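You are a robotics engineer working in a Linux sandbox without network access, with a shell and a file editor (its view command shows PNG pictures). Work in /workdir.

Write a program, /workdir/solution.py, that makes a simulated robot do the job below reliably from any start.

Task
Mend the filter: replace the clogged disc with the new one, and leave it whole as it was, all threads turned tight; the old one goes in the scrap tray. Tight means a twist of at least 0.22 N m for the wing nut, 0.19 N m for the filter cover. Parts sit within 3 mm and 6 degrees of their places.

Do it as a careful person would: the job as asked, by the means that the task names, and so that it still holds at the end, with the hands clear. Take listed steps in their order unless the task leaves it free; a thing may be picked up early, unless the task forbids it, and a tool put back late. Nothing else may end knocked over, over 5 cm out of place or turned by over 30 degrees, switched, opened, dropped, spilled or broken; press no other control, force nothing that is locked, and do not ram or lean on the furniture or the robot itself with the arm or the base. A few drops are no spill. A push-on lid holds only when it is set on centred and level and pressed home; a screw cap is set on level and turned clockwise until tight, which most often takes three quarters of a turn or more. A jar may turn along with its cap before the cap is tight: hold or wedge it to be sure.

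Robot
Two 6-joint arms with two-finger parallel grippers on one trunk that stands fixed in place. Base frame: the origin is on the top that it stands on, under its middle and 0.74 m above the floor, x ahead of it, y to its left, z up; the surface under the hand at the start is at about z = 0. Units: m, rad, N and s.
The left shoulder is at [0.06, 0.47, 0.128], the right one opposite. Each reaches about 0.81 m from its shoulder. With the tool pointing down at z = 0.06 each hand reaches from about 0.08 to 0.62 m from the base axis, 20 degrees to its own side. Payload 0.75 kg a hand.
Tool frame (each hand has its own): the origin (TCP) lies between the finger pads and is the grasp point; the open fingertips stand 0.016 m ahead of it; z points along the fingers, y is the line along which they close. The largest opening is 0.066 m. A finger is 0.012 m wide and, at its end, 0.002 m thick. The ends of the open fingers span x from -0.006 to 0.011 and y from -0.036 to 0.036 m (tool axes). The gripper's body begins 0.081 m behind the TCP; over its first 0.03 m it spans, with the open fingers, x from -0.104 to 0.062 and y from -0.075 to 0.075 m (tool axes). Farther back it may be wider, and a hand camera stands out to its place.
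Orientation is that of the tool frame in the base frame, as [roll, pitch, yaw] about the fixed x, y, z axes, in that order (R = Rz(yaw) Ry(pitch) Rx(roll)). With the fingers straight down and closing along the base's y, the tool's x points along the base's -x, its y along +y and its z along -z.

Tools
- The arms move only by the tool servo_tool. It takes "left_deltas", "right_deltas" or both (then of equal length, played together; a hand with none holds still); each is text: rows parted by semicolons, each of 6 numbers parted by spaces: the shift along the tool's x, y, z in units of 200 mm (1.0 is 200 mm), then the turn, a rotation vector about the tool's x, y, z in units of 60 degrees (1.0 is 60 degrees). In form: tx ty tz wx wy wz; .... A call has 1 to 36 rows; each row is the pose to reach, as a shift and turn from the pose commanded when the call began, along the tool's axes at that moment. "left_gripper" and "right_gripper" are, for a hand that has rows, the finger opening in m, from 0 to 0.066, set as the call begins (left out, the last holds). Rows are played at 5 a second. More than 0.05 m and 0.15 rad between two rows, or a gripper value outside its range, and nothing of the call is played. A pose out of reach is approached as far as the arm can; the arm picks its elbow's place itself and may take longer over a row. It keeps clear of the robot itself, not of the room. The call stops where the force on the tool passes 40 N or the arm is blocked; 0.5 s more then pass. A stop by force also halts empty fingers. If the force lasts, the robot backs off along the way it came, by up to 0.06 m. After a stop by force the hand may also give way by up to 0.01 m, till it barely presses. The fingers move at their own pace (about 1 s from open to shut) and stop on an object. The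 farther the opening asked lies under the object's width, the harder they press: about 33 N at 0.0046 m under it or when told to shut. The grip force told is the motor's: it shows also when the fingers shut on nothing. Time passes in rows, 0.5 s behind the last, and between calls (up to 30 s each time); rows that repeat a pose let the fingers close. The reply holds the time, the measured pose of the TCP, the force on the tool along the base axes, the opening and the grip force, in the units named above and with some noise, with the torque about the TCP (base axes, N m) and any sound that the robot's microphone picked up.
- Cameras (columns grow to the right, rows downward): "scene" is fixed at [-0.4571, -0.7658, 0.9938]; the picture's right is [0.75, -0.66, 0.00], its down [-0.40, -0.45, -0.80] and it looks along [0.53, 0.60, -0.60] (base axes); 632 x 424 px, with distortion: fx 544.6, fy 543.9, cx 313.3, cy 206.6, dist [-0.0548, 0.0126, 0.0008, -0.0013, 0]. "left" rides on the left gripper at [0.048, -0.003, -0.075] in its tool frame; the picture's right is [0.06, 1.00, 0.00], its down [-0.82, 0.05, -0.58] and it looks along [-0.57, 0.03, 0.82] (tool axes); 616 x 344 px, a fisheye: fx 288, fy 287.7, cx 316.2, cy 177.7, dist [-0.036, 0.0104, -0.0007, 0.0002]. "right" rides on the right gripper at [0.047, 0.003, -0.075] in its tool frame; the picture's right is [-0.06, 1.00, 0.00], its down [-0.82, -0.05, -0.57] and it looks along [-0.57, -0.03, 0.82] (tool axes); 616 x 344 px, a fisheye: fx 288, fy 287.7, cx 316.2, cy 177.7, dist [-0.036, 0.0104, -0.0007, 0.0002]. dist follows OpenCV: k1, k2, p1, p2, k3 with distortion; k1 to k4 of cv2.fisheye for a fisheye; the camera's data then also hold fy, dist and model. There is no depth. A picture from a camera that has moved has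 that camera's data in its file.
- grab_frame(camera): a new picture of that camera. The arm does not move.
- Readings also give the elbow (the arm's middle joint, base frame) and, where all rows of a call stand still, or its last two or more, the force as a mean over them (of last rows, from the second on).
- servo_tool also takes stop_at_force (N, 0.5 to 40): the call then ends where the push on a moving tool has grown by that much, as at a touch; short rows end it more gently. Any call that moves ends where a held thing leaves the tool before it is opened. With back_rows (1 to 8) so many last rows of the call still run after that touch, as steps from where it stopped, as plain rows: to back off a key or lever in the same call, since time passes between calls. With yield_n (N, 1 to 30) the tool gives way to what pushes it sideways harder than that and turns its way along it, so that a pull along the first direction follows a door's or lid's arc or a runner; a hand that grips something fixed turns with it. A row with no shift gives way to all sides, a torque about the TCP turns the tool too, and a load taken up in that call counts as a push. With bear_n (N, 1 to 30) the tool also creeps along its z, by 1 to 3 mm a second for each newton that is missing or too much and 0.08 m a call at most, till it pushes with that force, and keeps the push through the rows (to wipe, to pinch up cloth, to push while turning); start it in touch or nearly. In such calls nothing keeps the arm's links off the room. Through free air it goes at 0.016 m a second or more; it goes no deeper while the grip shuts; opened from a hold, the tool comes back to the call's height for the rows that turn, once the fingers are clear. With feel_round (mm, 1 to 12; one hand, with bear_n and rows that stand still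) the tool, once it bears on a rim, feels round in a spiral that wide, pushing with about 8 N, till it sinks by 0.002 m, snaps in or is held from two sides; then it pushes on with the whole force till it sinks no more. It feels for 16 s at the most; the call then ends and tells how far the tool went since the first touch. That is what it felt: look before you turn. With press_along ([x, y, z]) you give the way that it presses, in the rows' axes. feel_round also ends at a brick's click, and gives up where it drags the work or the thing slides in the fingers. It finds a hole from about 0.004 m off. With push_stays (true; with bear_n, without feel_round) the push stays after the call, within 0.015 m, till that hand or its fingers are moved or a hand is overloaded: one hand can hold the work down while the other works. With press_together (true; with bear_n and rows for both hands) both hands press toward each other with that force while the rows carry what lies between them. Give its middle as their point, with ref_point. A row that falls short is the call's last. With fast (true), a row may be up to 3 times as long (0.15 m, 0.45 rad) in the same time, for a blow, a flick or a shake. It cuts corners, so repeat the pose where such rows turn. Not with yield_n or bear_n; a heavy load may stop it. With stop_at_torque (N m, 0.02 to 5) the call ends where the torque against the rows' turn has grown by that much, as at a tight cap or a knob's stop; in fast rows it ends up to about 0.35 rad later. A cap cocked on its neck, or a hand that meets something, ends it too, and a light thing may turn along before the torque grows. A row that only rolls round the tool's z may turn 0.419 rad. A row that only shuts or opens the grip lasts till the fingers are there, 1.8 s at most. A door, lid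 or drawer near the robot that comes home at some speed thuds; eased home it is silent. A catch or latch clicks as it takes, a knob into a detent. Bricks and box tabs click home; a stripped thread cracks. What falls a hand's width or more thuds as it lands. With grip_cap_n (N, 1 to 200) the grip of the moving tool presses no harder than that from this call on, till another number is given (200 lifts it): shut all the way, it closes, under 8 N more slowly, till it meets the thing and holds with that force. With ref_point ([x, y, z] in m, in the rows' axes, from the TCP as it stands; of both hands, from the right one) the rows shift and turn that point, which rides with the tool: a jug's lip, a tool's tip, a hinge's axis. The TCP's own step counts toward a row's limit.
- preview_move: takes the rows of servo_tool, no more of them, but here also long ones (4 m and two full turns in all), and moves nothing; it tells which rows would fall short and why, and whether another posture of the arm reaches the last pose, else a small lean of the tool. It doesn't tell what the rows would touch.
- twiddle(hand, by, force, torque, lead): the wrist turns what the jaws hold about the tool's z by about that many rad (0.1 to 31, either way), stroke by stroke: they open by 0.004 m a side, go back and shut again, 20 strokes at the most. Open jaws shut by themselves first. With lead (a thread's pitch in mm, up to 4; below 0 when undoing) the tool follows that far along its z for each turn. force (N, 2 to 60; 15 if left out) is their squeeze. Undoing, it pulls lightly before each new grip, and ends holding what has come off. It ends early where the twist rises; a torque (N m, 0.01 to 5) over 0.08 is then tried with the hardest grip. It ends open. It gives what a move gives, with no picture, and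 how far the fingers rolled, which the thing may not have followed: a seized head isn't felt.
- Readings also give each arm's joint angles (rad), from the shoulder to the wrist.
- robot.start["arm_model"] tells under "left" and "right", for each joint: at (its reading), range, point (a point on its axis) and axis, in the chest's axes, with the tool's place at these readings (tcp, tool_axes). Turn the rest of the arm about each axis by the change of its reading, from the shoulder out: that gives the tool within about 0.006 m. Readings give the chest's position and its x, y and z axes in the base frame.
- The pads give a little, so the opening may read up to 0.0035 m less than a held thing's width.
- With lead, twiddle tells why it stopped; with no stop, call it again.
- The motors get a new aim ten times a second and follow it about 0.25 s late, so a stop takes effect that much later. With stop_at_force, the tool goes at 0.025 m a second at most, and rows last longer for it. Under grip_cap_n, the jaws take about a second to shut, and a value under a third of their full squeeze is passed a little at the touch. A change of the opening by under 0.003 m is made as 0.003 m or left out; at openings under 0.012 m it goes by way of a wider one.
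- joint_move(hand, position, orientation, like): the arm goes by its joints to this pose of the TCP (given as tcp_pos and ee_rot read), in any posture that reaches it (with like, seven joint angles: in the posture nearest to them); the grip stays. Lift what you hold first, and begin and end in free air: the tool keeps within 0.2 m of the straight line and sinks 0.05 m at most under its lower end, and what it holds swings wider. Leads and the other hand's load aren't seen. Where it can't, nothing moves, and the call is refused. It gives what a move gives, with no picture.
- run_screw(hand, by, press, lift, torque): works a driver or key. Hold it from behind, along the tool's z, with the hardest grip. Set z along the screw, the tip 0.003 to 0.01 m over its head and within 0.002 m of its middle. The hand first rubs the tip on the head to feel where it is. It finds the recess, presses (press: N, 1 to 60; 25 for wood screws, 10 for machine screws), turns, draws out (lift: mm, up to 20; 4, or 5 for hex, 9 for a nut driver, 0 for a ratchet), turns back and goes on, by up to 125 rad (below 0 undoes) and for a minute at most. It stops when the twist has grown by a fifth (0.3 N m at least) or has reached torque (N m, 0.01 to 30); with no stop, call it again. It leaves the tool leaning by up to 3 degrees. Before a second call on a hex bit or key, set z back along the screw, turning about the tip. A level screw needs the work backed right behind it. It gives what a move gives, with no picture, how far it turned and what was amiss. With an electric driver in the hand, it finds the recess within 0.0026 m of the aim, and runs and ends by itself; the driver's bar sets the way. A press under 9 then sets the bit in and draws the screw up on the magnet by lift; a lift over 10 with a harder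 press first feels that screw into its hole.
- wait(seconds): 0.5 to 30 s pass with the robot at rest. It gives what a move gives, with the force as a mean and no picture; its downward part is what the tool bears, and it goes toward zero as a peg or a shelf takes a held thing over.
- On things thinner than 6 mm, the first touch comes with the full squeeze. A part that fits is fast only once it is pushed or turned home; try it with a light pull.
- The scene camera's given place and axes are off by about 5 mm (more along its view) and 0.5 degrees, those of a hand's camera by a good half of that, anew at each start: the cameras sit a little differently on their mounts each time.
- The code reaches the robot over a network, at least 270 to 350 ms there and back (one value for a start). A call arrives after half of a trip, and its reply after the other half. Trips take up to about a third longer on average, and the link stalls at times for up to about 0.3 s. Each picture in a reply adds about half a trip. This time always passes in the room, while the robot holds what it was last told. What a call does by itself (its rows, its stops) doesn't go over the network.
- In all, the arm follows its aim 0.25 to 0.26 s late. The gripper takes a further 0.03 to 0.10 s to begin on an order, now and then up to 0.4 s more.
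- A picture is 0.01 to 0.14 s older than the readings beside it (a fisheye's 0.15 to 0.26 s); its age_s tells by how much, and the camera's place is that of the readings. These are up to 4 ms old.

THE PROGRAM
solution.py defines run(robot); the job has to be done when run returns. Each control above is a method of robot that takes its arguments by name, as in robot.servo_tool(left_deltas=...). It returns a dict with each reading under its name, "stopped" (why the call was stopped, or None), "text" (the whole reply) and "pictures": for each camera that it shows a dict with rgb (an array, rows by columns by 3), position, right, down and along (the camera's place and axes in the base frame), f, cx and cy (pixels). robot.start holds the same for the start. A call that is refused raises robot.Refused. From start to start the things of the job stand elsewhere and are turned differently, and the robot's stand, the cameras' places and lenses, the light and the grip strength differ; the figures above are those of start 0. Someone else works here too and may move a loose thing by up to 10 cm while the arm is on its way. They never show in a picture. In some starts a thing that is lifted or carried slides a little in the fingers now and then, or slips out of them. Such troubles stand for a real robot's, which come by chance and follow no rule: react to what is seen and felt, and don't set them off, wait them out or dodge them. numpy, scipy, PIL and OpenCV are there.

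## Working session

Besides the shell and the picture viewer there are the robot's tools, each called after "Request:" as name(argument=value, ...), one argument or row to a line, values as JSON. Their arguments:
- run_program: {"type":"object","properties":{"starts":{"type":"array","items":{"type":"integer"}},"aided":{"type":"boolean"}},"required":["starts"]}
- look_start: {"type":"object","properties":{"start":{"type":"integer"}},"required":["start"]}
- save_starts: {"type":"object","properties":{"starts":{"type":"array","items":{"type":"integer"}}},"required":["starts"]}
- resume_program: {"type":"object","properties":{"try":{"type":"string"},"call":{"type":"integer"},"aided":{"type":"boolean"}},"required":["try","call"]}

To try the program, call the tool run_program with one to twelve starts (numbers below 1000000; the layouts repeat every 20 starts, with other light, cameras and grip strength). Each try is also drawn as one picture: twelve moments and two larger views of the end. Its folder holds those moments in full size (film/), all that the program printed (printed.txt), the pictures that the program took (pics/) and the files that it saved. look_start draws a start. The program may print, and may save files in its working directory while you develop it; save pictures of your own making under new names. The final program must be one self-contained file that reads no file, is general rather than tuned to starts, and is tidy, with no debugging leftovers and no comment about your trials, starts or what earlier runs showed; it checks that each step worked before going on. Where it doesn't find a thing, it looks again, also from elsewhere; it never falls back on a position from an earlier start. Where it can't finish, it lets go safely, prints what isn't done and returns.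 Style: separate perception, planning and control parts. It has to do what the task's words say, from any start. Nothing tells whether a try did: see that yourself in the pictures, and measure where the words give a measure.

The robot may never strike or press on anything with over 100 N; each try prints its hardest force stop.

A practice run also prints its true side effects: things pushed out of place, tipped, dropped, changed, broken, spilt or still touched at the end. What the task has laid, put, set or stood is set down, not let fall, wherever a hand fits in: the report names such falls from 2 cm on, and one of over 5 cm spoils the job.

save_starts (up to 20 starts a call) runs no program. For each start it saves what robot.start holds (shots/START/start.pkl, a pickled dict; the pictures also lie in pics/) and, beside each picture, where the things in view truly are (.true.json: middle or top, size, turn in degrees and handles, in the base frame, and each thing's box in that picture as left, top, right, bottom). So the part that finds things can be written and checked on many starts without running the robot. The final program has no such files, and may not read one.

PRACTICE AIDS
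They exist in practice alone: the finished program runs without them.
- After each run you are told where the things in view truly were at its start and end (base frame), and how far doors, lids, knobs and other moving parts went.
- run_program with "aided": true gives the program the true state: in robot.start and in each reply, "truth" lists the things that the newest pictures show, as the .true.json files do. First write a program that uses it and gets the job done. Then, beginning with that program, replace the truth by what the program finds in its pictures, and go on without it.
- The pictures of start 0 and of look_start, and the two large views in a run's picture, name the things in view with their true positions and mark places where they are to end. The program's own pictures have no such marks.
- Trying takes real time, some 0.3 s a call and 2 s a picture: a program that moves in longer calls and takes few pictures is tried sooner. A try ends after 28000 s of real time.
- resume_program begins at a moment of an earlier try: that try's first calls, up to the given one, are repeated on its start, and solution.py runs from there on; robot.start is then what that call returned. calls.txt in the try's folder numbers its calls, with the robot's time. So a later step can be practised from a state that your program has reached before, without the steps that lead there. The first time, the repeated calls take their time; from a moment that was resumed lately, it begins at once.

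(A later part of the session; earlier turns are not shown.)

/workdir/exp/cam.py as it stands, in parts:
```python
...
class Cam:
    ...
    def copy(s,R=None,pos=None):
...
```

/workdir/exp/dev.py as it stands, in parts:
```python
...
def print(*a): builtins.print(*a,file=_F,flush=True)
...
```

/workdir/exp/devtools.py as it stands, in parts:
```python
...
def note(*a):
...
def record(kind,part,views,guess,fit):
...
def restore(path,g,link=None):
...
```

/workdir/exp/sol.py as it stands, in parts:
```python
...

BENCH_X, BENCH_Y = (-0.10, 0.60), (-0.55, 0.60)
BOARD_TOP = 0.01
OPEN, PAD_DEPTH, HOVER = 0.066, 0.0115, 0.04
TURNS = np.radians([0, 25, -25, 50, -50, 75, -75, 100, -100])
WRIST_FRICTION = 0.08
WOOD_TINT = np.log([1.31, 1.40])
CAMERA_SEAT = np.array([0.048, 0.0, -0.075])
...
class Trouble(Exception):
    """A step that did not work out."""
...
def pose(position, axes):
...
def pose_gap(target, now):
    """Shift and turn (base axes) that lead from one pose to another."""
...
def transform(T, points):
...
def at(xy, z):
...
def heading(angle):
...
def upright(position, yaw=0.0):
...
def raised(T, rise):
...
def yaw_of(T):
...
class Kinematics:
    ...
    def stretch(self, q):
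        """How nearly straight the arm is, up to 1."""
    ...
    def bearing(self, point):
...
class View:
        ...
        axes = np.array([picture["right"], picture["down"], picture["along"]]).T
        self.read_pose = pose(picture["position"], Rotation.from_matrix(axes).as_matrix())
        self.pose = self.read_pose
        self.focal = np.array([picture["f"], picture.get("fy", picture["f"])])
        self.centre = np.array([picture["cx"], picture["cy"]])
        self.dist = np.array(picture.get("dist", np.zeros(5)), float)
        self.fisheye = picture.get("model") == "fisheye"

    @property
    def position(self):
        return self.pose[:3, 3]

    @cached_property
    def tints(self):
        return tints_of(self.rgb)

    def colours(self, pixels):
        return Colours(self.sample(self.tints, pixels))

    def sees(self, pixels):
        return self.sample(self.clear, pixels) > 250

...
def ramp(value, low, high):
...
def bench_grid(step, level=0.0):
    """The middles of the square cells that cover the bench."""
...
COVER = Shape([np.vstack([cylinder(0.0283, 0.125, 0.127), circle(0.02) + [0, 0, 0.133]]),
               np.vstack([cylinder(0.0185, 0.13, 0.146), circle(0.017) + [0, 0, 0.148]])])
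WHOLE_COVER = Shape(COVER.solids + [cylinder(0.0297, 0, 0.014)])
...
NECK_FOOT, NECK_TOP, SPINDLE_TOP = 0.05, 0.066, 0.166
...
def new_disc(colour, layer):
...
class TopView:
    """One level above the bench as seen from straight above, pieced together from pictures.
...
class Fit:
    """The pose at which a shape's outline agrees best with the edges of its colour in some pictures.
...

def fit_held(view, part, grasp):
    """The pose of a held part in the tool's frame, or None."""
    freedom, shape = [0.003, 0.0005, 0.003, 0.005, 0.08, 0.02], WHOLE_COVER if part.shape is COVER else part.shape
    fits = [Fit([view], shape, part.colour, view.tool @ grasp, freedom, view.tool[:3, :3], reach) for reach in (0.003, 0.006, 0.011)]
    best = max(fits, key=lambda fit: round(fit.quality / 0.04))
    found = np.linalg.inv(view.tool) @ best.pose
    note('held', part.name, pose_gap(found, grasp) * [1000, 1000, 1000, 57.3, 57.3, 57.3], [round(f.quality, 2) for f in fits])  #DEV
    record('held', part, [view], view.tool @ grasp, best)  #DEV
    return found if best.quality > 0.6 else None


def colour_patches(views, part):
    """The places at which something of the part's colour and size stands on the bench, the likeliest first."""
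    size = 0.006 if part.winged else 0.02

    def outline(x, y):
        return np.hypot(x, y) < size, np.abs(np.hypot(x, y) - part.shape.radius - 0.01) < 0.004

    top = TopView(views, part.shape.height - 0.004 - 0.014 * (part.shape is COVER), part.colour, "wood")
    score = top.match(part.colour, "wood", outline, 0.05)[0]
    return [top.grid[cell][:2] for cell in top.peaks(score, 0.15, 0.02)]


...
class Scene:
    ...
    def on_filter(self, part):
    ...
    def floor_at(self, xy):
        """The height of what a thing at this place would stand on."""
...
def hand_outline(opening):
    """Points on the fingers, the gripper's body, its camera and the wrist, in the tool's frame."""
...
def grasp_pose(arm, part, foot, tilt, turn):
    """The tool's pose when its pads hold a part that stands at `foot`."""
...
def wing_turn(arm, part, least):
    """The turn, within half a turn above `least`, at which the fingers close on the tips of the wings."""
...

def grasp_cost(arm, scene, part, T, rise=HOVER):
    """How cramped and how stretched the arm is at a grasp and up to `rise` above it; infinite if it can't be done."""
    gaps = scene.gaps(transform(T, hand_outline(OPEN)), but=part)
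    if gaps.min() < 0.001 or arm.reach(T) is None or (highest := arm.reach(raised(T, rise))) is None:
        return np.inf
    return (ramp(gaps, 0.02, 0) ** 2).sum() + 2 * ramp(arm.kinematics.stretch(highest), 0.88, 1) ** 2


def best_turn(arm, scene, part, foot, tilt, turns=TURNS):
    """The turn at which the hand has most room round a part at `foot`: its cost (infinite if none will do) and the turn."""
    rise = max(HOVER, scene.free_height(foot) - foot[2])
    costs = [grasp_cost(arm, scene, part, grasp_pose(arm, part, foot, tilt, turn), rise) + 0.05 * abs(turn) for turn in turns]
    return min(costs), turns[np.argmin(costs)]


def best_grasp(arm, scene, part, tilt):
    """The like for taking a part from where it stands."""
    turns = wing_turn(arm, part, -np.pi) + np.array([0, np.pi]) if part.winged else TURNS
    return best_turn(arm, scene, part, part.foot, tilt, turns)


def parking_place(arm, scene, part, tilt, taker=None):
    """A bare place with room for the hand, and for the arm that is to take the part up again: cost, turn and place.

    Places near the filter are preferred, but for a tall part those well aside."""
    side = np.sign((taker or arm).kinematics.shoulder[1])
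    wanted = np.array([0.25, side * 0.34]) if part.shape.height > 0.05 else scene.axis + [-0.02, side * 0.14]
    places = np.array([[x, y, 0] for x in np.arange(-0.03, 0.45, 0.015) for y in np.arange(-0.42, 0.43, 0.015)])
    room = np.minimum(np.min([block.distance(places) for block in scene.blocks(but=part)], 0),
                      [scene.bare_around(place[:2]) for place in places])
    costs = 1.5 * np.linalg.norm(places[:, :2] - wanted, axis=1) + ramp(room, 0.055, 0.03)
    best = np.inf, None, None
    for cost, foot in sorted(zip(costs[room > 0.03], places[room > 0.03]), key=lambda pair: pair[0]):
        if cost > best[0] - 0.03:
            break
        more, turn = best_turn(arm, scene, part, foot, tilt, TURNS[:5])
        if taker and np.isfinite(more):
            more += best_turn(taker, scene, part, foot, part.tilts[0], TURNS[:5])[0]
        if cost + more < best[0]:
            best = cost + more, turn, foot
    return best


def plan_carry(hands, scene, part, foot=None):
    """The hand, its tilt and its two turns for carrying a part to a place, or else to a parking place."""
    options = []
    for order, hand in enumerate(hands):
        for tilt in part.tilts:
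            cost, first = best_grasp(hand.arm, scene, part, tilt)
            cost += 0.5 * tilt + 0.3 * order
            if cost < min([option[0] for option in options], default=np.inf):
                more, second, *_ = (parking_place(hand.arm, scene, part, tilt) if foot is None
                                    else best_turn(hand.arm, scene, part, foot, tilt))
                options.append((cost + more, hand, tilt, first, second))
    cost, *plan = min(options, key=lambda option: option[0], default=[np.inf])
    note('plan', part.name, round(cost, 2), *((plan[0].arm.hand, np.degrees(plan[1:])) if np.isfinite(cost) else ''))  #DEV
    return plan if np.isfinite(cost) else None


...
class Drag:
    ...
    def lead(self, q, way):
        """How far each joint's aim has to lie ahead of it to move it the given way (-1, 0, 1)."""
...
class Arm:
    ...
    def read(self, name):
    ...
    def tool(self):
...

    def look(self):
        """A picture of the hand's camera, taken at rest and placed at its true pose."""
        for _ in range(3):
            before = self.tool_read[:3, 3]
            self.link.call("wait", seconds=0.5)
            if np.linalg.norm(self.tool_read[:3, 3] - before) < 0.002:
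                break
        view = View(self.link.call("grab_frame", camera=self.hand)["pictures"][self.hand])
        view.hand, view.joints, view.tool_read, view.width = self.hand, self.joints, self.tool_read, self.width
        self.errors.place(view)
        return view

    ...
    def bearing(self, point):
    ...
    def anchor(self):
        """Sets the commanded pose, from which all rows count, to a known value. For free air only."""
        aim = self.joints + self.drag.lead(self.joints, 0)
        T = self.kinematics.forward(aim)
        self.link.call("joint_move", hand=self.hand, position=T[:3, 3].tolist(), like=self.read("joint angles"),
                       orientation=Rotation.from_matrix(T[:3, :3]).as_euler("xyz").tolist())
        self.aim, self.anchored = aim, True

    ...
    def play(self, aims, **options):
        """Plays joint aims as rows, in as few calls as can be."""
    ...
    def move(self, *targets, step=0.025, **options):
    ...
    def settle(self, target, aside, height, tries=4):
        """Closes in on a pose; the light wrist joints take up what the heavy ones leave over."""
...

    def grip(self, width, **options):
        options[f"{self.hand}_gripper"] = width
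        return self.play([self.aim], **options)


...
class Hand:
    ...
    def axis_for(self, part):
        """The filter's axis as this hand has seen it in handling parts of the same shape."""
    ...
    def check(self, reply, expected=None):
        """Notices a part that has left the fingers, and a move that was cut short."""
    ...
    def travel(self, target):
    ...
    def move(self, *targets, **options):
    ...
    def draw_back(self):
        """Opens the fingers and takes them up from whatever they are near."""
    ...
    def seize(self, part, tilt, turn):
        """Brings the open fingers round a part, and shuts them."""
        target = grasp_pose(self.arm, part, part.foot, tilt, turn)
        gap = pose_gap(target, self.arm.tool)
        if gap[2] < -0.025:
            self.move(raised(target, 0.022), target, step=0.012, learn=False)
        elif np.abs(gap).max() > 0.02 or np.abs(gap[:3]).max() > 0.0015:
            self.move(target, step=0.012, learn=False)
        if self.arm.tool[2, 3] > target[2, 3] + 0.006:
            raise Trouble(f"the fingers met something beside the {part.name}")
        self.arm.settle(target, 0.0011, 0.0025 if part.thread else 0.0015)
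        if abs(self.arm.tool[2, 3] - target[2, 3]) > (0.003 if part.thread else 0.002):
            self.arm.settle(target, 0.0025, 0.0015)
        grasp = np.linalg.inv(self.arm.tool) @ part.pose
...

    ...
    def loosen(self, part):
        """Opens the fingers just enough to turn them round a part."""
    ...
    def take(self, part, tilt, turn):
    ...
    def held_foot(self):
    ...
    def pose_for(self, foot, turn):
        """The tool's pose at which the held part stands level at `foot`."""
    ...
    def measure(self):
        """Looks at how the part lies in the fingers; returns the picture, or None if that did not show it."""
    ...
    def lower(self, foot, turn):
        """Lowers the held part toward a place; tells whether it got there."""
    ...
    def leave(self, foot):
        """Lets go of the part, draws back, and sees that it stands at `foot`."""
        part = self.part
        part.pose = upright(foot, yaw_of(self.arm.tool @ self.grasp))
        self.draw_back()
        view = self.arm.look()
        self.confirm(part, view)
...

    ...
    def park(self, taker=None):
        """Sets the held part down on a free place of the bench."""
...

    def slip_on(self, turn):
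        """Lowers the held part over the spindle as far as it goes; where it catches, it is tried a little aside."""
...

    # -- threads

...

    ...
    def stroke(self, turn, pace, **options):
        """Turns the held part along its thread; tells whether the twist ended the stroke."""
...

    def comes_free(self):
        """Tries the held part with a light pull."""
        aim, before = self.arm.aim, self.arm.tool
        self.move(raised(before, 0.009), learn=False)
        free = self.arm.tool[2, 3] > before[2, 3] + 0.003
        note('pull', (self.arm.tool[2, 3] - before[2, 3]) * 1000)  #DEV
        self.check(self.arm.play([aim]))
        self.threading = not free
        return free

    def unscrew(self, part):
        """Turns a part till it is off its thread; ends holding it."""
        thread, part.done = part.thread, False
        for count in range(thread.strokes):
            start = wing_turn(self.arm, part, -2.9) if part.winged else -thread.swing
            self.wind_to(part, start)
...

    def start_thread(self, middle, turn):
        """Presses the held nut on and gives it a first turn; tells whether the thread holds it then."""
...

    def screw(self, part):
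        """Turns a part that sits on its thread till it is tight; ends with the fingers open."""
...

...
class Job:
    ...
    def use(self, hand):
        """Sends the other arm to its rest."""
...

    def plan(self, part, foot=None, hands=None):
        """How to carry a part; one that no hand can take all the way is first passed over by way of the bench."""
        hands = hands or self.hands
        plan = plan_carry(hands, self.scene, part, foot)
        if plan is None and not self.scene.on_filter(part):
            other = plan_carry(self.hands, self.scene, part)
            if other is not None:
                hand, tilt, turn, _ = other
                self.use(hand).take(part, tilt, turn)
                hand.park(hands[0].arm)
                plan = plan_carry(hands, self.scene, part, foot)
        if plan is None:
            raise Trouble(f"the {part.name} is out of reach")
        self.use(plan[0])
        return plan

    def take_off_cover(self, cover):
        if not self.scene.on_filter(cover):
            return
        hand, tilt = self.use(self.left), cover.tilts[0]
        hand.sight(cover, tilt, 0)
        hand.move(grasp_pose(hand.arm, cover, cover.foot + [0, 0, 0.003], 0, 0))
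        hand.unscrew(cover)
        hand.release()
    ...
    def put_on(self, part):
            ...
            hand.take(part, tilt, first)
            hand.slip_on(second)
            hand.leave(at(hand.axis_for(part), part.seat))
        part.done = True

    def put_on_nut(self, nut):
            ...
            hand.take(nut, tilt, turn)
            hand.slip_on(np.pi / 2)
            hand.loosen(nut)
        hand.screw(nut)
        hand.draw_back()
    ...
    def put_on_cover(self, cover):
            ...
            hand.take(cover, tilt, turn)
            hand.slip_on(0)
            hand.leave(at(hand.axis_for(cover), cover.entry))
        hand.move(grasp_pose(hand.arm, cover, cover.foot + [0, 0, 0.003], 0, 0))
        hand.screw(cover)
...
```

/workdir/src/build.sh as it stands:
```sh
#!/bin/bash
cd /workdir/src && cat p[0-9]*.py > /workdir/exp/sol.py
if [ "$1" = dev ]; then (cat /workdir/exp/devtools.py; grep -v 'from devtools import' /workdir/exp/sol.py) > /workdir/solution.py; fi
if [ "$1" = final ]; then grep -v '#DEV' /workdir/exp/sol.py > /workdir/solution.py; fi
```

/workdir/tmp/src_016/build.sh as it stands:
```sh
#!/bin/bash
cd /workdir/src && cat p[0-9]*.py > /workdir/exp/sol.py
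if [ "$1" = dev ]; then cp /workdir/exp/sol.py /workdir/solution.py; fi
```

```bash
cd /workdir/src; cat > /workdir/exp/ed.py <<'EOF'
def sub(f, a, b):
    s=open(f).read(); assert s.count(a)==1,(f,a,s.count(a))
    open(f,'w').write(s.replace(a,b))
def between(f,a,b,new):
    s=open(f).read(); assert s.count(a)==1,(f,a,s.count(a)); i=s.index(a); j=s.index(b,i+1) if b else len(s)
    open(f,'w').write(s[:i]+new+s[j:])
EOF
PYTHONPATH=/workdir/exp python3 - <<'EOF'
from ed import *
sub('p0_head.py','''TURNS = np.radians([0, 25, -25, 50, -50, 75, -75, 100, -100])
''','''TURNS = np.radians([0, 25, -25, 50, -50, 75, -75, 100, -100])
ANY_TURN, ANY_TILT = np.radians(range(-165, 180, 15)), (0.35, 0.15, 0.0, 0.55, 0.7, -0.25, -0.5, -0.7)
''')
sub('p0_head.py','SPINDLE' if False else 'BENCH_X, BENCH_Y = (-0.10, 0.60), (-0.55, 0.60)','BENCH_X, BENCH_Y = (-0.16, 0.60), (-0.55, 0.62)')

between('p4_scene.py','def fit_held(','def colour_patches(','''def fit_held(view, part, grasp):
    """The pose of a held part in the tool's frame, or None. It is taken to have slid only where that fits plainly better."""
    firm, loose = [0.002, 0.0005, 0.0007, 0.005, 0.015, 0.02], [0.003, 0.0005, 0.003, 0.005, 0.08, 0.02]
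    shape = WHOLE_COVER if part.shape is COVER else part.shape
    fits = [Fit([view], shape, part.colour, view.tool @ grasp, freedom, view.tool[:3, :3], reach)
            for freedom, reach in ((firm, 0.003), (loose, 0.003), (loose, 0.006), (loose, 0.011))]
    best = fits[np.argmax([fit.quality - 0.03 * order for order, fit in enumerate(fits)])]
    found = np.linalg.inv(view.tool) @ best.pose
    note('held', part.name, pose_gap(found, grasp) * [1000, 1000, 1000, 57.3, 57.3, 57.3], np.array([f.quality for f in fits]) * 100)  #DEV
    record('held', part, [view], view.tool @ grasp, best)  #DEV
    return found if best.quality > 0.6 else None


''')

sub('p6_arm.py','''    def look(self):''','''    @property
    def pull(self):
        """The upward force that the arm's motors report."""
        return -self.read("ft_force")[2]

    def look(self):''')
sub('p6_arm.py','''        """Sets the commanded pose, from which all rows count, to a known value. For free air only."""''','''        """Sets the commanded pose, from which all rows count, to a known value."""''')
sub('p6_arm.py','''    def grip(self, width, **options):
        options[f"{self.hand}_gripper"] = width
        return self.play([self.aim], **options)
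''','''    def relax(self):
        """Stops pushing against whatever the hand or its load touches."""
        return self.play([self.joints + self.drag.lead(self.joints, 0)])

    def feel_for_hole(self):
        """Bears down lightly and feels round in a spiral till the tool sinks in."""
        self.play([self.aim] * 2, bear_n=5, feel_round=5)
        self.anchor()

    def grip(self, width):
        return self.play([self.aim], **{f"{self.hand}_gripper": width})
''')

between('p7_hand.py','    def slip_on(','    # -- threads','''    def align(self, turn):
        """Holds the part right over the spindle; returns the spindle's axis."""
        axis = self.axis_for(self.part)
        self.travel(self.pose_for(at(axis, SPINDLE_TOP + 0.012), turn))
        if self.measure() is None:
            raise Trouble(f"the {self.part.name} has shifted in the fingers")
        above = self.pose_for(at(axis, SPINDLE_TOP + 0.005), turn)
        self.move(above)
        self.arm.settle(above, 0.0008, 0.003)
        return axis

    def slip_on(self, turn):
        """Lowers the held part over the spindle as far as it goes; where it catches, it is tried a little aside."""
        middle = axis = self.align(turn)
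        drop, nudges = SPINDLE_TOP - self.part.entry + 0.0015, list(self.NUDGES)
        for level in SPINDLE_TOP - np.linspace(0, drop, int(drop / 0.017) + 2)[1:]:
            while not self.lower(at(middle, level), turn):
                if not nudges:
                    raise Trouble(f"the {self.part.name} does not go over the spindle")
                clear, before, middle = self.held_foot()[2] + 0.004, middle, axis + nudges.pop(0)
                self.move(*(self.pose_for(at(xy, clear), turn) for xy in (before, middle)), learn=False)
                self.arm.settle(self.pose_for(at(middle, clear), turn), 0.0008, 0.003, tries=2)
        self.leave(at(axis, self.part.entry))

''')
sub('p7_hand.py','''        part.pose = upright(foot, yaw_of(self.arm.tool @ self.grasp))
        self.draw_back()''','''        part.pose = upright(foot, yaw_of(self.arm.tool @ self.grasp))
        self.arm.relax()
        self.draw_back()''')
between('p7_hand.py','    def comes_free(','    def unscrew(','''    def comes_free(self):
        """Tries the held part with a light pull."""
        self.arm.relax()
        aim, before = self.arm.aim, self.arm.tool
        for rise in (0.005, 0.008, 0.011):
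            self.move(raised(before, rise), learn=False)
            risen = self.arm.tool[2, 3] - before[2, 3]
            note('pull', rise, round(risen * 1000, 1), self.arm.pull)  #DEV
            if risen > 0.003 or self.arm.pull > FIRM_PULL:
                break
        self.threading = risen < 0.003 or self.arm.pull > FIRM_PULL
        self.check(self.arm.relax() if self.threading else self.arm.play([aim]))
        return not self.threading

''')
between('p7_hand.py','    def start_thread(','    def screw(','''    def start_nut(self, turn):
        """Feels the held nut onto the spindle's end and turns it till the thread holds it."""
        nut = self.part
        for _ in range(3):
            axis = self.align(turn)
            self.lower(at(axis, nut.entry + 0.001), turn)
            if self.held_foot()[2] > nut.entry + 0.0015:
                self.arm.feel_for_hole()
                note('felt', (self.held_foot() - at(axis, nut.entry)) * 1000, self.arm.pull)  #DEV
            self.move(raised(self.arm.tool, -0.0015), learn=False)
            nut.pose = upright(at(axis, nut.entry), yaw_of(self.arm.tool @ self.grasp))
            stiff = self.stroke(-2.6, 0.1, stop_at_torque=0.15)
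            if not stiff and not self.comes_free():
                return self.loosen(nut)
            self.stroke(turn + 0.3, 0.2)
            self.threading = False
        raise Trouble(f"the {nut.name} does not take the thread")

''')
sub('p0_head.py','WRIST_FRICTION = 0.08','WRIST_FRICTION, FIRM_PULL = 0.08, 13.0')
sub('p7_hand.py','''        if self.arm.tool[2, 3] > target[2, 3] + 0.006:
            raise''','''        if self.arm.tool[2, 3] > target[2, 3] + 0.006:
            self.move(target, step=0.012, learn=False)
        if self.arm.tool[2, 3] > target[2, 3] + 0.006:
            raise''')

sub('p8_job.py','''            hand.slip_on(second)
            hand.leave(at(hand.axis_for(part), part.seat))
''','''            hand.slip_on(second)
''')
sub('p8_job.py','''            hand.slip_on(np.pi / 2)
            hand.loosen(nut)
''','''            hand.start_nut(np.pi / 2)
''')
sub('p8_job.py','''            hand.slip_on(0)
            hand.leave(at(hand.axis_for(cover), cover.entry))
''','''            hand.slip_on(0)
''')
between('p8_job.py','    def plan(self','    def take_off_cover(','''    def plan(self, part, foot=None, hands=None):
        """How to carry a part. One that stands awkwardly for that is first put elsewhere; so is the cover, if it is in the way."""
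        hands, scene = hands or self.hands, self.scene
        plan = plan_carry(hands, scene, part, foot)
        if plan is None and not scene.on_filter(part):
            if not self.shift(part, hands[0]) and np.linalg.norm(self.cover.foot - part.foot) < 0.2:
                self.shift(self.cover, self.left, part.foot)
            plan = plan_carry(hands, scene, part, foot)
        if plan is None:
            raise Trouble(f"the {part.name} is out of reach")
        self.use(plan[0])
        return plan

    def shift(self, part, taker, away_from=None):
        """Takes a part in whatever way is possible and puts it where a given hand gets at it; tells whether there was a way."""
        plan = plan_carry(self.hands, self.scene, part, awkward=True)
        if plan is not None:
            hand, tilt, turn, _ = plan
            self.use(hand).take(part, tilt, turn)
            hand.park(taker.arm)
        return plan is not None

''')

between('p5_plan.py','def grasp_cost(','def best_turn(','''def grasp_cost(arm, scene, part, T, rise=HOVER):
    """How cramped and how stretched the arm is at a grasp and up to `rise` above it; infinite if it can't be done."""
    points = transform(T, hand_outline(OPEN))
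    gaps = scene.gaps(points, but=part)
    if min(gaps.min(), points[:, 2].min()) < 0.001 or arm.reach(T) is None or (highest := arm.reach(raised(T, rise))) is None:
        return np.inf
    return (ramp(gaps, 0.02, 0) ** 2).sum() + 2 * ramp(arm.kinematics.stretch(highest), 0.88, 1) ** 2


''')
sub('p5_plan.py','''def best_grasp(arm, scene, part, tilt):
    """The like for taking a part from where it stands."""
    turns = wing_turn(arm, part, -np.pi) + np.array([0, np.pi]) if part.winged else TURNS
''','''def best_grasp(arm, scene, part, tilt):
    """The like for taking a part from where it stands."""
    turns = wing_turn(arm, part, -np.pi) + np.array([0, np.pi]) if part.winged else ANY_TURN
''')
sub('p5_plan.py','def plan_carry(hands, scene, part, foot=None):','def plan_carry(hands, scene, part, foot=None, awkward=False):')
sub('p5_plan.py','''        for tilt in part.tilts:
            cost, first = best_grasp(hand.arm, scene, part, tilt)
            cost += 0.5 * tilt + 0.3 * order''','''        for tilt in ANY_TILT if awkward else part.tilts:
            cost, first = best_grasp(hand.arm, scene, part, tilt)
            cost += 0.5 * abs(tilt - part.tilts[0]) + 0.3 * order''')
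sub('p5_plan.py','np.array([0.25, side * 0.34])','np.array([0.3, side * 0.44])')
sub('p5_plan.py','np.arange(-0.42, 0.43, 0.015)','np.arange(-0.48, 0.49, 0.015)')
EOF
./build.sh; cd ../exp; cat > v9.py <<'EOF'
import sol,glob,time,sys,pickle
from sol import *
import devtools
np.set_printoptions(precision=3,suppress=True)
rng=np.random.default_rng(1)
def load(run):
    f=sorted(glob.glob(f'/workdir/runs/{run}/state/*.pkl'),key=lambda f:int(f.split('/')[-1][:-4]))[1]
    job,step,args=devtools.restore(f,vars(sol)); sc=job.scene
    want=bench_grid(TopView.STEP).shape[:2]
    if sc.free.shape!=want: sc.free=np.pad(sc.free,((want[0]-sc.free.shape[0],0),(0,want[1]-sc.free.shape[1])))
    return job,sc
tot=dict(n=0,direct=0,awk=0,cover=0,none=0); costs=[]
for run in sys.argv[1:]:
    job,sc=load(run); print(run,'axis',sc.axis)
    discs=[new_disc('blue',l) for l in (4,3,2,1,0)]
    for d in discs: d.pose=raised(sc.filter,d.seat); sc.parts.append(d)
    order=[job.cover,job.nut,job.ring]+discs[:4]
    for p in order:
        h,tilt,a,b=plan_carry(job.hands if not p.thread else job.hands[:1],sc,p)
        c,turn,foot=parking_place(h.arm,sc,p,tilt); p.pose=upright(foot,h.arm.bearing(foot)+turn+np.pi/2)
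    print('  cover at',job.cover.foot)
    sc.parts.remove(discs[4])
    for p in [job.new]+order[::-1]:
        home=p.pose.copy(); hands=job.hands if not p.thread else job.hands[:1]
        for k in range(40 if p in (job.new,job.nut) else 8):
            xy=home[:2,3]+rng.uniform(0.05,0.1)*heading(rng.uniform(0,7))
            if sc.gaps(at(xy,0.005)[None],but=p).min()<p.shape.radius+0.015 or sc.floor_at(xy)>0: continue
            p.pose=upright(at(xy,0),yaw_of(home)+rng.uniform(-.5,.5)); tot['n']+=1
            pl=plan_carry(hands,sc,p,at(sc.axis,p.entry))
            if pl:
                tot['direct']+=1; T=grasp_pose(pl[0].arm,p,p.foot,pl[1],pl[2]); costs.append(sc.gaps(transform(T,hand_outline(OPEN)),but=p).min()); continue
            if plan_carry(job.hands,sc,p,awkward=True): tot['awk']+=1; continue
            near=np.linalg.norm(job.cover.foot-p.foot)<0.2
            tot['cover' if near else 'none']+=1; print('   fail',p.name,xy,'gap',sc.gaps(at(xy,0.005)[None],but=p).min().round(3),'block',sc.gaps(at(xy,0.005)[None],but=p).argmin(),near)
        p.pose=raised(sc.filter,p.seat)
print(tot,np.percentile(costs,[1,3,10,25,50])*1000)
EOF
time python3 v9.py 017_start{14,16,17,18,19,33,35,24,27,21}
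```

```text
Still running in the background as job /tmp/bash_jobs.1000/3ceaec036ecf (pid 6330).
```

```bash
cat /tmp/bash_jobs.1000/3ceaec036ecf/stdout | tail -40; cat /tmp/bash_jobs.1000/3ceaec036ecf/stderr | tail; cd /workdir/src; wc -l *; cat build.sh
```

```text
017_start14 axis [0.236 0.051]
  cover at [0.3   0.435 0.   ]
017_start16 axis [0.191 0.053]
  cover at [0.3   0.435 0.   ]
017_start17 axis [0.24  0.053]
  cover at [0.3   0.435 0.   ]
017_start18 axis [ 0.189 -0.001]
  cover at [0.3   0.435 0.   ]
017_start19 axis [0.287 0.051]
  cover at [0.3   0.435 0.   ]
017_start33 axis [0.239 0.047]
  cover at [0.3   0.435 0.   ]
017_start35 axis [0.24 0.05]
  cover at [0.3   0.435 0.   ]
017_start24 axis [0.138 0.051]
  cover at [0.3   0.435 0.   ]
017_start27 axis [0.19  0.051]
  cover at [0.3   0.435 0.   ]
017_start21 axis [0.24  0.049]
  cover at [0.3   0.435 0.   ]
{'n': 757, 'direct': 724, 'awk': 33, 'cover': 0, 'none': 0} [ 5.238  9.338 14.868 18.89  27.068]

real	12m40.888s
user	12m40.312s
sys	0m0.249s
    4 build.sh
   26 p0_head.py
  207 p1_geometry.py
   64 p1z_colours.py
  184 p2_calibration.py
   86 p2z_things.py
  143 p3_shapes.py
  134 p4_scene.py
  208 p5_plan.py
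  255 p6_arm.py
  312 p7_hand.py
  278 p8_job.py
 1901 total
#!/bin/bash
cd /workdir/src && cat p[0-9]*.py > /workdir/exp/sol.py
if [ "$1" = dev ]; then (cat /workdir/exp/devtools.py; grep -v 'from devtools import' /workdir/exp/sol.py) > /workdir/solution.py; fi
if [ "$1" = final ]; then grep -v '#DEV' /workdir/exp/sol.py > /workdir/solution.py; fi
```

```bash
cd /workdir/src; cat p0_head* p4_scene* p5_plan*
```

```text
import copy
from functools import cached_property

import cv2
import numpy as np
from scipy import ndimage, spatial
from scipy.spatial.transform import Rotation
import sys; sys.path.insert(0, '/workdir/exp'); from devtools import note, record, recorded, keep_views, checkpoint  #DEV

BENCH_X, BENCH_Y = (-0.16, 0.60), (-0.55, 0.62)
BOARD_TOP = 0.01
OPEN, PAD_DEPTH, HOVER = 0.066, 0.0115, 0.04
TURNS = np.radians([0, 25, -25, 50, -50, 75, -75, 100, -100])
ANY_TURN, ANY_TILT = np.radians(range(-165, 180, 15)), (0.35, 0.15, 0.0, 0.55, 0.7, -0.25, -0.5, -0.7)
WRIST_FRICTION, FIRM_PULL = 0.08, 13.0
WOOD_TINT = np.log([1.31, 1.40])
CAMERA_SEAT = np.array([0.048, 0.0, -0.075])
FINGERTIPS = np.array([[0.0086, -0.0328, 0.016], [0.0086, 0.0336, 0.016]])
FINGER_SHADOW = np.array([[0.0095, -0.0005, 0.017], [-0.005, -0.0005, 0.017], [0.0095, 0.003, 0.017], [0.018, 0.024, -0.03],
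                          [0.024, 0.075, -0.05], [0.0, 0.09, -0.07], [-0.025, 0.001, -0.08]])


class Trouble(Exception):
    """A step that did not work out."""


# ----------------------------------------------------------------------------
# Perception: the things on the bench
# ----------------------------------------------------------------------------

def box_distance(x, y, size):
    return np.maximum(np.abs(x) - size[0] / 2, np.abs(y) - size[1] / 2)


def find_filter(views):
    """The filter's axis and the direction of its pipes, from the dark pipes and the cover above them."""
    def pipes(x, y):
        distance = np.minimum(box_distance(x, y, (0.2, 0.03)), np.hypot(x, y) - 0.031)
        return distance < -0.003, (distance > 0.008) & (distance < 0.035)

    def flange(x, y):
        return np.hypot(x, y) < 0.025, np.abs(np.hypot(x, y) - 0.05) < 0.012

    low, high = (TopView(views, level, "dark", "wood") for level in (0.025, NECK_FOOT + 0.13))
    score, angle = low.match("dark", "wood", pipes, 0.14, np.radians(np.arange(0, 180, 6)))
    score = score * high.match("dark", "wood", flange, 0.07)[0]
    for cell in low.peaks(score, 0.1)[:4]:
        guess = upright(at(low.grid[cell], NECK_FOOT))
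        fit = Fit(views, COVER, "dark", guess, [0.01, 0.01, 0.002, 0, 0, 0], reach=0.012)
        note('filter', score[cell], fit.quality, fit.pose[:3, 3] * 1000)  #DEV
        if fit.quality > 0.55:
            return upright(at(fit.pose[:3, 3], 0), angle[cell])
    raise Trouble("the filter is not to be seen")


def find_tray(views):
    def outline(x, y):
        distance = box_distance(x, y, TRAY_SIZE)
        return (distance > -0.02) & (distance < -0.003), (distance > 0.004) & (distance < 0.016)

    top = TopView(views, TRAY_RIM - 0.005, "plain", "wood")
    score, angle = top.match("plain", "wood", outline, 0.12, np.radians(np.arange(0, 180, 5)))
    cells = top.peaks(score, 0.68)
    note('tray', score.max(), [top.grid[c] * 1000 for c in cells])  #DEV
    return upright(at(top.grid[cells[0]], 0), angle[cells[0]]) if cells else None


def find_leaflet(bare, grid):
    """The front edge of the large thing that stands at the back of the bench: its two ends, right to left."""
    labels, count = ndimage.label(ndimage.binary_opening(~bare & (grid[..., 0] > 0.22), iterations=2))
    sizes = np.bincount(labels.ravel())[1:] * TopView.STEP ** 2
    if count == 0 or sizes.max() < 0.005:
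        return None
    points = grid[labels == 1 + sizes.argmax()][:, :2]
    corners = cv2.approxPolyDP(points[spatial.ConvexHull(points).vertices].astype(np.float32), 0.006, True)[:, 0]
    edges = np.roll(corners, -1, 0) - corners
    front = np.argmin(edges[:, 1])
    return corners[front] + edges[front], corners[front]


def fit_level(views, part, guess, slack=0.0005):
    """The best fit of a part that stands level near a guess; its height may be off by `slack`."""
    freedom = [0.007, 0.007, slack, 0, 0, 0.3 * part.winged]
    yaws = np.radians(range(0, 180, 30)) if part.winged else [0]
    if not part.thread and guess[2, 3] > NECK_FOOT:
        spindle = cylinder(0.0085, part.shape.height + 0.002, SPINDLE_TOP - guess[2, 3]) + guess[:3, 3]
        views = [view.without(spindle) for view in views]
    fits = [Fit(views, part.shape, part.colour, upright(guess[:3, 3], yaw_of(guess) + yaw), freedom, reach=reach)
            for yaw in yaws for reach in (0.004, 0.008)]
    best = max(fits, key=lambda fit: fit.quality)
    note('fit', part.name, guess[:3, 3] * 1000, (best.pose[:3, 3] - guess[:3, 3]) * 1000, round(np.degrees(yaw_of(best.pose))), round(best.quality, 2))  #DEV
    record('fit', part, views, guess, best)  #DEV
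    return best


def fit_held(view, part, grasp):
    """The pose of a held part in the tool's frame, or None. It is taken to have slid only where that fits plainly better."""
    firm, loose = [0.002, 0.0005, 0.0007, 0.005, 0.015, 0.02], [0.003, 0.0005, 0.003, 0.005, 0.08, 0.02]
    shape = WHOLE_COVER if part.shape is COVER else part.shape
    fits = [Fit([view], shape, part.colour, view.tool @ grasp, freedom, view.tool[:3, :3], reach)
            for freedom, reach in ((firm, 0.003), (loose, 0.003), (loose, 0.006), (loose, 0.011))]
    best = fits[np.argmax([fit.quality - 0.03 * order for order, fit in enumerate(fits)])]
    found = np.linalg.inv(view.tool) @ best.pose
    note('held', part.name, pose_gap(found, grasp) * [1000, 1000, 1000, 57.3, 57.3, 57.3], np.array([f.quality for f in fits]) * 100)  #DEV
    record('held', part, [view], view.tool @ grasp, best)  #DEV
    return found if best.quality > 0.6 else None


def colour_patches(views, part):
    """The places at which something of the part's colour and size stands on the bench, the likeliest first."""
    size = 0.006 if part.winged else 0.02

    def outline(x, y):
        return np.hypot(x, y) < size, np.abs(np.hypot(x, y) - part.shape.radius - 0.01) < 0.004

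    top = TopView(views, part.shape.height - 0.004 - 0.014 * (part.shape is COVER), part.colour, "wood")
    score = top.match(part.colour, "wood", outline, 0.05)[0]
    return [top.grid[cell][:2] for cell in top.peaks(score, 0.15, 0.02)]


def search(views, scene, part):
    """Where a part stands, on the filter or elsewhere, or None."""
    fits = []
    if part.pose is not None:
        for height in {part.seat, part.entry}:
            fit = fit_level(views, part, raised(scene.filter, height), 0.003)
            foot = at(scene.axis, np.clip(fit.pose[2, 3], part.seat, part.entry))
            if np.linalg.norm(fit.pose[:3, 3] - foot) < 0.005:
                fit.pose[2, 3] = foot[2]
                fits.append(fit)
    places = [xy for xy in colour_patches(views, part) if scene.gaps(at(xy, 0.02)[None], but=part).min() > 0.005]
    fits += [fit_level(views, part, upright(at(xy, scene.floor_at(xy)))) for xy in places[:5]]
    best = max(fits, key=lambda fit: fit.quality, default=None)
    return best.pose if best and best.quality > 0.7 else None


def colour_share(view, points, name):
    """How much the points that are in view look like a colour, or None if few of them are in view."""
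    pixels = view.project(points)
    seen = view.sees(pixels)
    return float(getattr(view.colours(pixels), name)[seen].mean()) if seen.mean() > 0.15 else None


def top_colour(view, top):
    """The colour of the disc whose upper face has its middle at `top`."""
    face = np.vstack([circle(radius, 36) for radius in (0.013, 0.016, 0.019)]) + top
    shares = {name: colour_share(view, face, name) or 0 for name in ("yellow", "blue")}
    note('top', shares)  #DEV
    best = max(shares, key=shares.get)
    return best if shares[best] > 0.35 else "dull"


def over_tray(view, disc_pose):
    """Whether the tray's floor shows all round the place under a disc."""
    floor = np.vstack([circle(radius) for radius in (0.03, 0.034, 0.038)]) + at(disc_pose[:3, 3], TRAY_FLOOR)
    wood = colour_share(view.without(transform(disc_pose, DISC.hull)), floor, "wood")
    note('over tray', wood)  #DEV
    return wood is not None and wood < 0.12


# ----------------------------------------------------------------------------
# Planning: room, grasps, places and routes
# ----------------------------------------------------------------------------

class Block:
    """An upright obstacle: a box with rounded corners, whose front (toward its -x) may lean back."""

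    def __init__(self, place, top, radius=0.0, size=(0.0, 0.0), lean=0.0):
        self.inverse = np.linalg.inv(upright(at(place[:3, 3], 0), yaw_of(place)))
        self.top, self.radius, self.half, self.lean = top, radius, np.array(size) / 2, lean

    def distance(self, points):
        local = transform(self.inverse, points)
        aside = np.linalg.norm(np.maximum(np.abs(local[..., :2]) - self.half, 0), axis=-1) - self.radius
        above = local[..., 2] - self.top
        gap = np.where((aside > 0) & (above > 0), np.hypot(aside, above), np.maximum(aside, above))
        if self.lean:
            gap = np.maximum(gap, local[..., 2] * np.sin(self.lean) - (local[..., 0] + self.half[0]) * np.cos(self.lean))
        return gap


class Scene:
    """What is known to stand on the bench."""

    def __init__(self):
        self.filter = self.tray = self.leaflet = self.free = None
        self.parts, self.shunned = [], []
        self.robot = [Block(upright([0, 0, 0]), 0.1, 0.047),
                      Block(upright([-0.1, 0, 0], np.pi), 0.7, size=(0.3, 0.06), lean=0.38),
                      Block(upright([0.06, 0.47, 0]), 0.15, 0.12), Block(upright([0.06, -0.47, 0]), 0.15, 0.12)]

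    @property
    def axis(self):
        return self.filter[:2, 3]

    def on_filter(self, part):
        return np.linalg.norm(part.foot[:2] - self.axis) < 0.012 and part.foot[2] > 0.04

    def free_height(self, foot):
        """The height to which a part at `foot` has to rise before it can go sideways."""
        return SPINDLE_TOP + 0.012 if np.linalg.norm(foot[:2] - self.axis) < 0.02 else max(foot[2], 0.03)

    def map_bench(self, views):
        """Notes where the bench is bare, and where the leaflet stands."""
        top = TopView(views, 0.0, "wood")
        bare = ~ndimage.binary_opening(top.share["wood"] < 0.35, iterations=2, border_value=1)
        self.free = ndimage.distance_transform_edt(np.pad(bare, 1))[1:-1, 1:-1] * top.STEP
        known = Block(self.tray, 1, size=TRAY_SIZE).distance(top.grid) < 0.012
        known |= Block(self.filter, 1, size=BOARD_SIZE).distance(top.grid) < 0.01
        ends = find_leaflet(bare | known | (top.seen == 0), top.grid)
        if ends is not None:
            along = ends[1] - ends[0]
            inward = np.arctan2(-along[0], along[1])
            middle = (ends[0] + ends[1]) / 2 + 0.1 * heading(inward)
            self.leaflet = Block(upright(at(middle, 0), inward), 0.27, size=(0.2, np.linalg.norm(along) + 0.01), lean=0.4)
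            note('leaflet', ends, np.degrees(inward))  #DEV

    def bare_around(self, xy):
        return self.free[tuple(((np.asarray(xy) - [BENCH_X[0], BENCH_Y[0]]) / TopView.STEP).astype(int))]

    def floor_at(self, xy):
        """The height of what a thing at this place would stand on."""
        for place, size, level in ((self.filter, BOARD_SIZE, BOARD_TOP), (self.tray, TRAY_SIZE, TRAY_FLOOR)):
            if Block(place, 1, size=size).distance(at(xy, 0)) <= 0:
                return level
        return 0.0

    def blocks(self, but=None):
        blocks = self.robot + ([self.leaflet] if self.leaflet else [])
        if self.filter is not None:
            blocks += [Block(self.filter, BOARD_TOP, size=BOARD_SIZE), Block(self.filter, 0.046, 0.018, (0.17, 0)),
                       Block(self.filter, NECK_TOP, 0.031), Block(self.filter, SPINDLE_TOP, 0.008)]
        if self.tray is not None:
            length, width = TRAY_SIZE
            for side in (-0.5, 0.5):
                blocks += [Block(self.tray @ upright([0, side * (width - 0.006), 0]), TRAY_RIM, 0.003, (length, 0)),
                           Block(self.tray @ upright([side * (length - 0.006), 0, 0]), TRAY_RIM, 0.003, (0, width))]
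        for part in self.parts:
            if part is not but and part.pose is not None:
                place = self.filter if self.on_filter(part) else part.pose
                blocks.append(Block(place, part.foot[2] + part.shape.height, part.shape.radius + 0.001))
        return blocks + self.shunned

    def gaps(self, points, but=None):
        """How far the points stay from each obstacle."""
        return np.array([block.distance(points).min() for block in self.blocks(but)])


def hand_outline(opening):
    """Points on the fingers, the gripper's body, its camera and the wrist, in the tool's frame."""
    fingers = [[x * wide + 0.002, side * (opening / 2 + y * thick), z]
               for wide, thick, z in ((0.007, 0.003, 0.016), (0.012, 0.013, -0.002), (0.017, 0.023, -0.02), (0.028, 0.04, -0.055))
               for x in (-1, 1) for y in (0, 1) for side in (-1, 1)]
    body = [[x, y, z] for z, count in ((-0.081, 14), (-0.111, 7)) for x in np.linspace(-0.104, 0.062, count + 1)
            for y in np.linspace(-0.075, 0.075, count) if abs(y) < 0.06 or abs(x) < 0.045]
    camera = [[0.07, y, -0.07] for y in (-0.02, 0, 0.02)]
    return np.vstack([fingers, body, camera] + [circle(0.05, 12) + [0, 0, z] for z in (-0.16, -0.21)])


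def grasp_pose(arm, part, foot, tilt, turn):
    """The tool's pose when its pads hold a part that stands at `foot`."""
    T = arm.pose_at(np.asarray(foot) + [0, 0, part.hold], tilt, turn)
    return pose(T[:3, 3] - PAD_DEPTH * T[:3, 2], T[:3, :3])


def wing_turn(arm, part, least):
    """The turn, within half a turn above `least`, at which the fingers close on the tips of the wings."""
    return least + (yaw_of(part.pose) + np.pi / 2 - arm.bearing(part.foot) - least) % np.pi


def grasp_cost(arm, scene, part, T, rise=HOVER):
    """How cramped and how stretched the arm is at a grasp and up to `rise` above it; infinite if it can't be done."""
    points = transform(T, hand_outline(OPEN))
    gaps = scene.gaps(points, but=part)
    if min(gaps.min(), points[:, 2].min()) < 0.001 or arm.reach(T) is None or (highest := arm.reach(raised(T, rise))) is None:
        return np.inf
    return (ramp(gaps, 0.02, 0) ** 2).sum() + 2 * ramp(arm.kinematics.stretch(highest), 0.88, 1) ** 2


def best_turn(arm, scene, part, foot, tilt, turns=TURNS):
    """The turn at which the hand has most room round a part at `foot`: its cost (infinite if none will do) and the turn."""
    rise = max(HOVER, scene.free_height(foot) - foot[2])
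    costs = [grasp_cost(arm, scene, part, grasp_pose(arm, part, foot, tilt, turn), rise) + 0.05 * abs(turn) for turn in turns]
    return min(costs), turns[np.argmin(costs)]


def best_grasp(arm, scene, part, tilt):
    """The like for taking a part from where it stands."""
    turns = wing_turn(arm, part, -np.pi) + np.array([0, np.pi]) if part.winged else ANY_TURN
    return best_turn(arm, scene, part, part.foot, tilt, turns)


def parking_place(arm, scene, part, tilt, taker=None):
    """A bare place with room for the hand, and for the arm that is to take the part up again: cost, turn and place.

    Places near the filter are preferred, but for a tall part those well aside."""
    side = np.sign((taker or arm).kinematics.shoulder[1])
    wanted = np.array([0.3, side * 0.44]) if part.shape.height > 0.05 else scene.axis + [-0.02, side * 0.14]
    places = np.array([[x, y, 0] for x in np.arange(-0.03, 0.45, 0.015) for y in np.arange(-0.48, 0.49, 0.015)])
    room = np.minimum(np.min([block.distance(places) for block in scene.blocks(but=part)], 0),
                      [scene.bare_around(place[:2]) for place in places])
    costs = 1.5 * np.linalg.norm(places[:, :2] - wanted, axis=1) + ramp(room, 0.055, 0.03)
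    best = np.inf, None, None
    for cost, foot in sorted(zip(costs[room > 0.03], places[room > 0.03]), key=lambda pair: pair[0]):
        if cost > best[0] - 0.03:
            break
        more, turn = best_turn(arm, scene, part, foot, tilt, TURNS[:5])
        if taker and np.isfinite(more):
            more += best_turn(taker, scene, part, foot, part.tilts[0], TURNS[:5])[0]
        if cost + more < best[0]:
            best = cost + more, turn, foot
    return best


def plan_carry(hands, scene, part, foot=None, awkward=False):
    """The hand, its tilt and its two turns for carrying a part to a place, or else to a parking place."""
    options = []
    for order, hand in enumerate(hands):
        for tilt in ANY_TILT if awkward else part.tilts:
            cost, first = best_grasp(hand.arm, scene, part, tilt)
            cost += 0.5 * abs(tilt - part.tilts[0]) + 0.3 * order
            if cost < min([option[0] for option in options], default=np.inf):
                more, second, *_ = (parking_place(hand.arm, scene, part, tilt) if foot is None
                                    else best_turn(hand.arm, scene, part, foot, tilt))
                options.append((cost + more, hand, tilt, first, second))
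    cost, *plan = min(options, key=lambda option: option[0], default=[np.inf])
    note('plan', part.name, round(cost, 2), *((plan[0].arm.hand, np.degrees(plan[1:])) if np.isfinite(cost) else ''))  #DEV
    return plan if np.isfinite(cost) else None


def lookouts(arm, spot):
    """Poses from which the hand's camera has a good view of a place, each from another side."""
    for turn in (-1.2, 0.0, 1.2):
        for tilt in (0.0, 0.2, 0.4, 0.6):
            axes = arm.pose_at(spot, tilt, turn)[:3, :3]
            sight = axes @ [-0.3, 0, 0.95]
            camera = spot + sight * (0.34 - spot[2]) / sight[2]
            T = pose(at(camera - axes @ CAMERA_SEAT, 0.27), axes)
            if T[0, 3] > 0.06 and arm.reach(T) is not None:
                yield T
                break


def route(arm, scene, target, outline, but=None):
    """A joint path to a pose: straight up, across as low as there is room, and straight down."""
    start, best = arm.tool, (0.004, None)
    for height in np.arange(max(start[2, 3], target[2, 3]), 0.4, 0.015):
        ends = []
        for T in (start, target):
            across = at(heading(arm.bearing(T[:3, 3]) - np.pi / 2), 0)
            leaning = (pose(at(T[:3, 3], height), rotation(across * lean) @ T[:3, :3]) for lean in (0, 0.2, 0.4, 0.6))
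            ends.append(next((T for T in leaning if arm.reach(T) is not None), None))
        if ends[0] is None or ends[1] is None:
            break
        up = arm.line(arm.joints, ends[0])
        over = arm.swing(up[-1], arm.reach(ends[1]))
        points = np.vstack([transform(arm.kinematics.forward(q + arm.errors.joints), outline) for q in over])
        room = min(scene.gaps(points, but).min(), points[:, 2].min())
        if room > best[0]:
            down = arm.line(over[-1], target)
            best = room, up + over + over[-1:] + down + down[-1:]
        if room > 0.016:
            break
    if best[1] is None:
        raise Trouble("no way to get there")
    return best[1]
```

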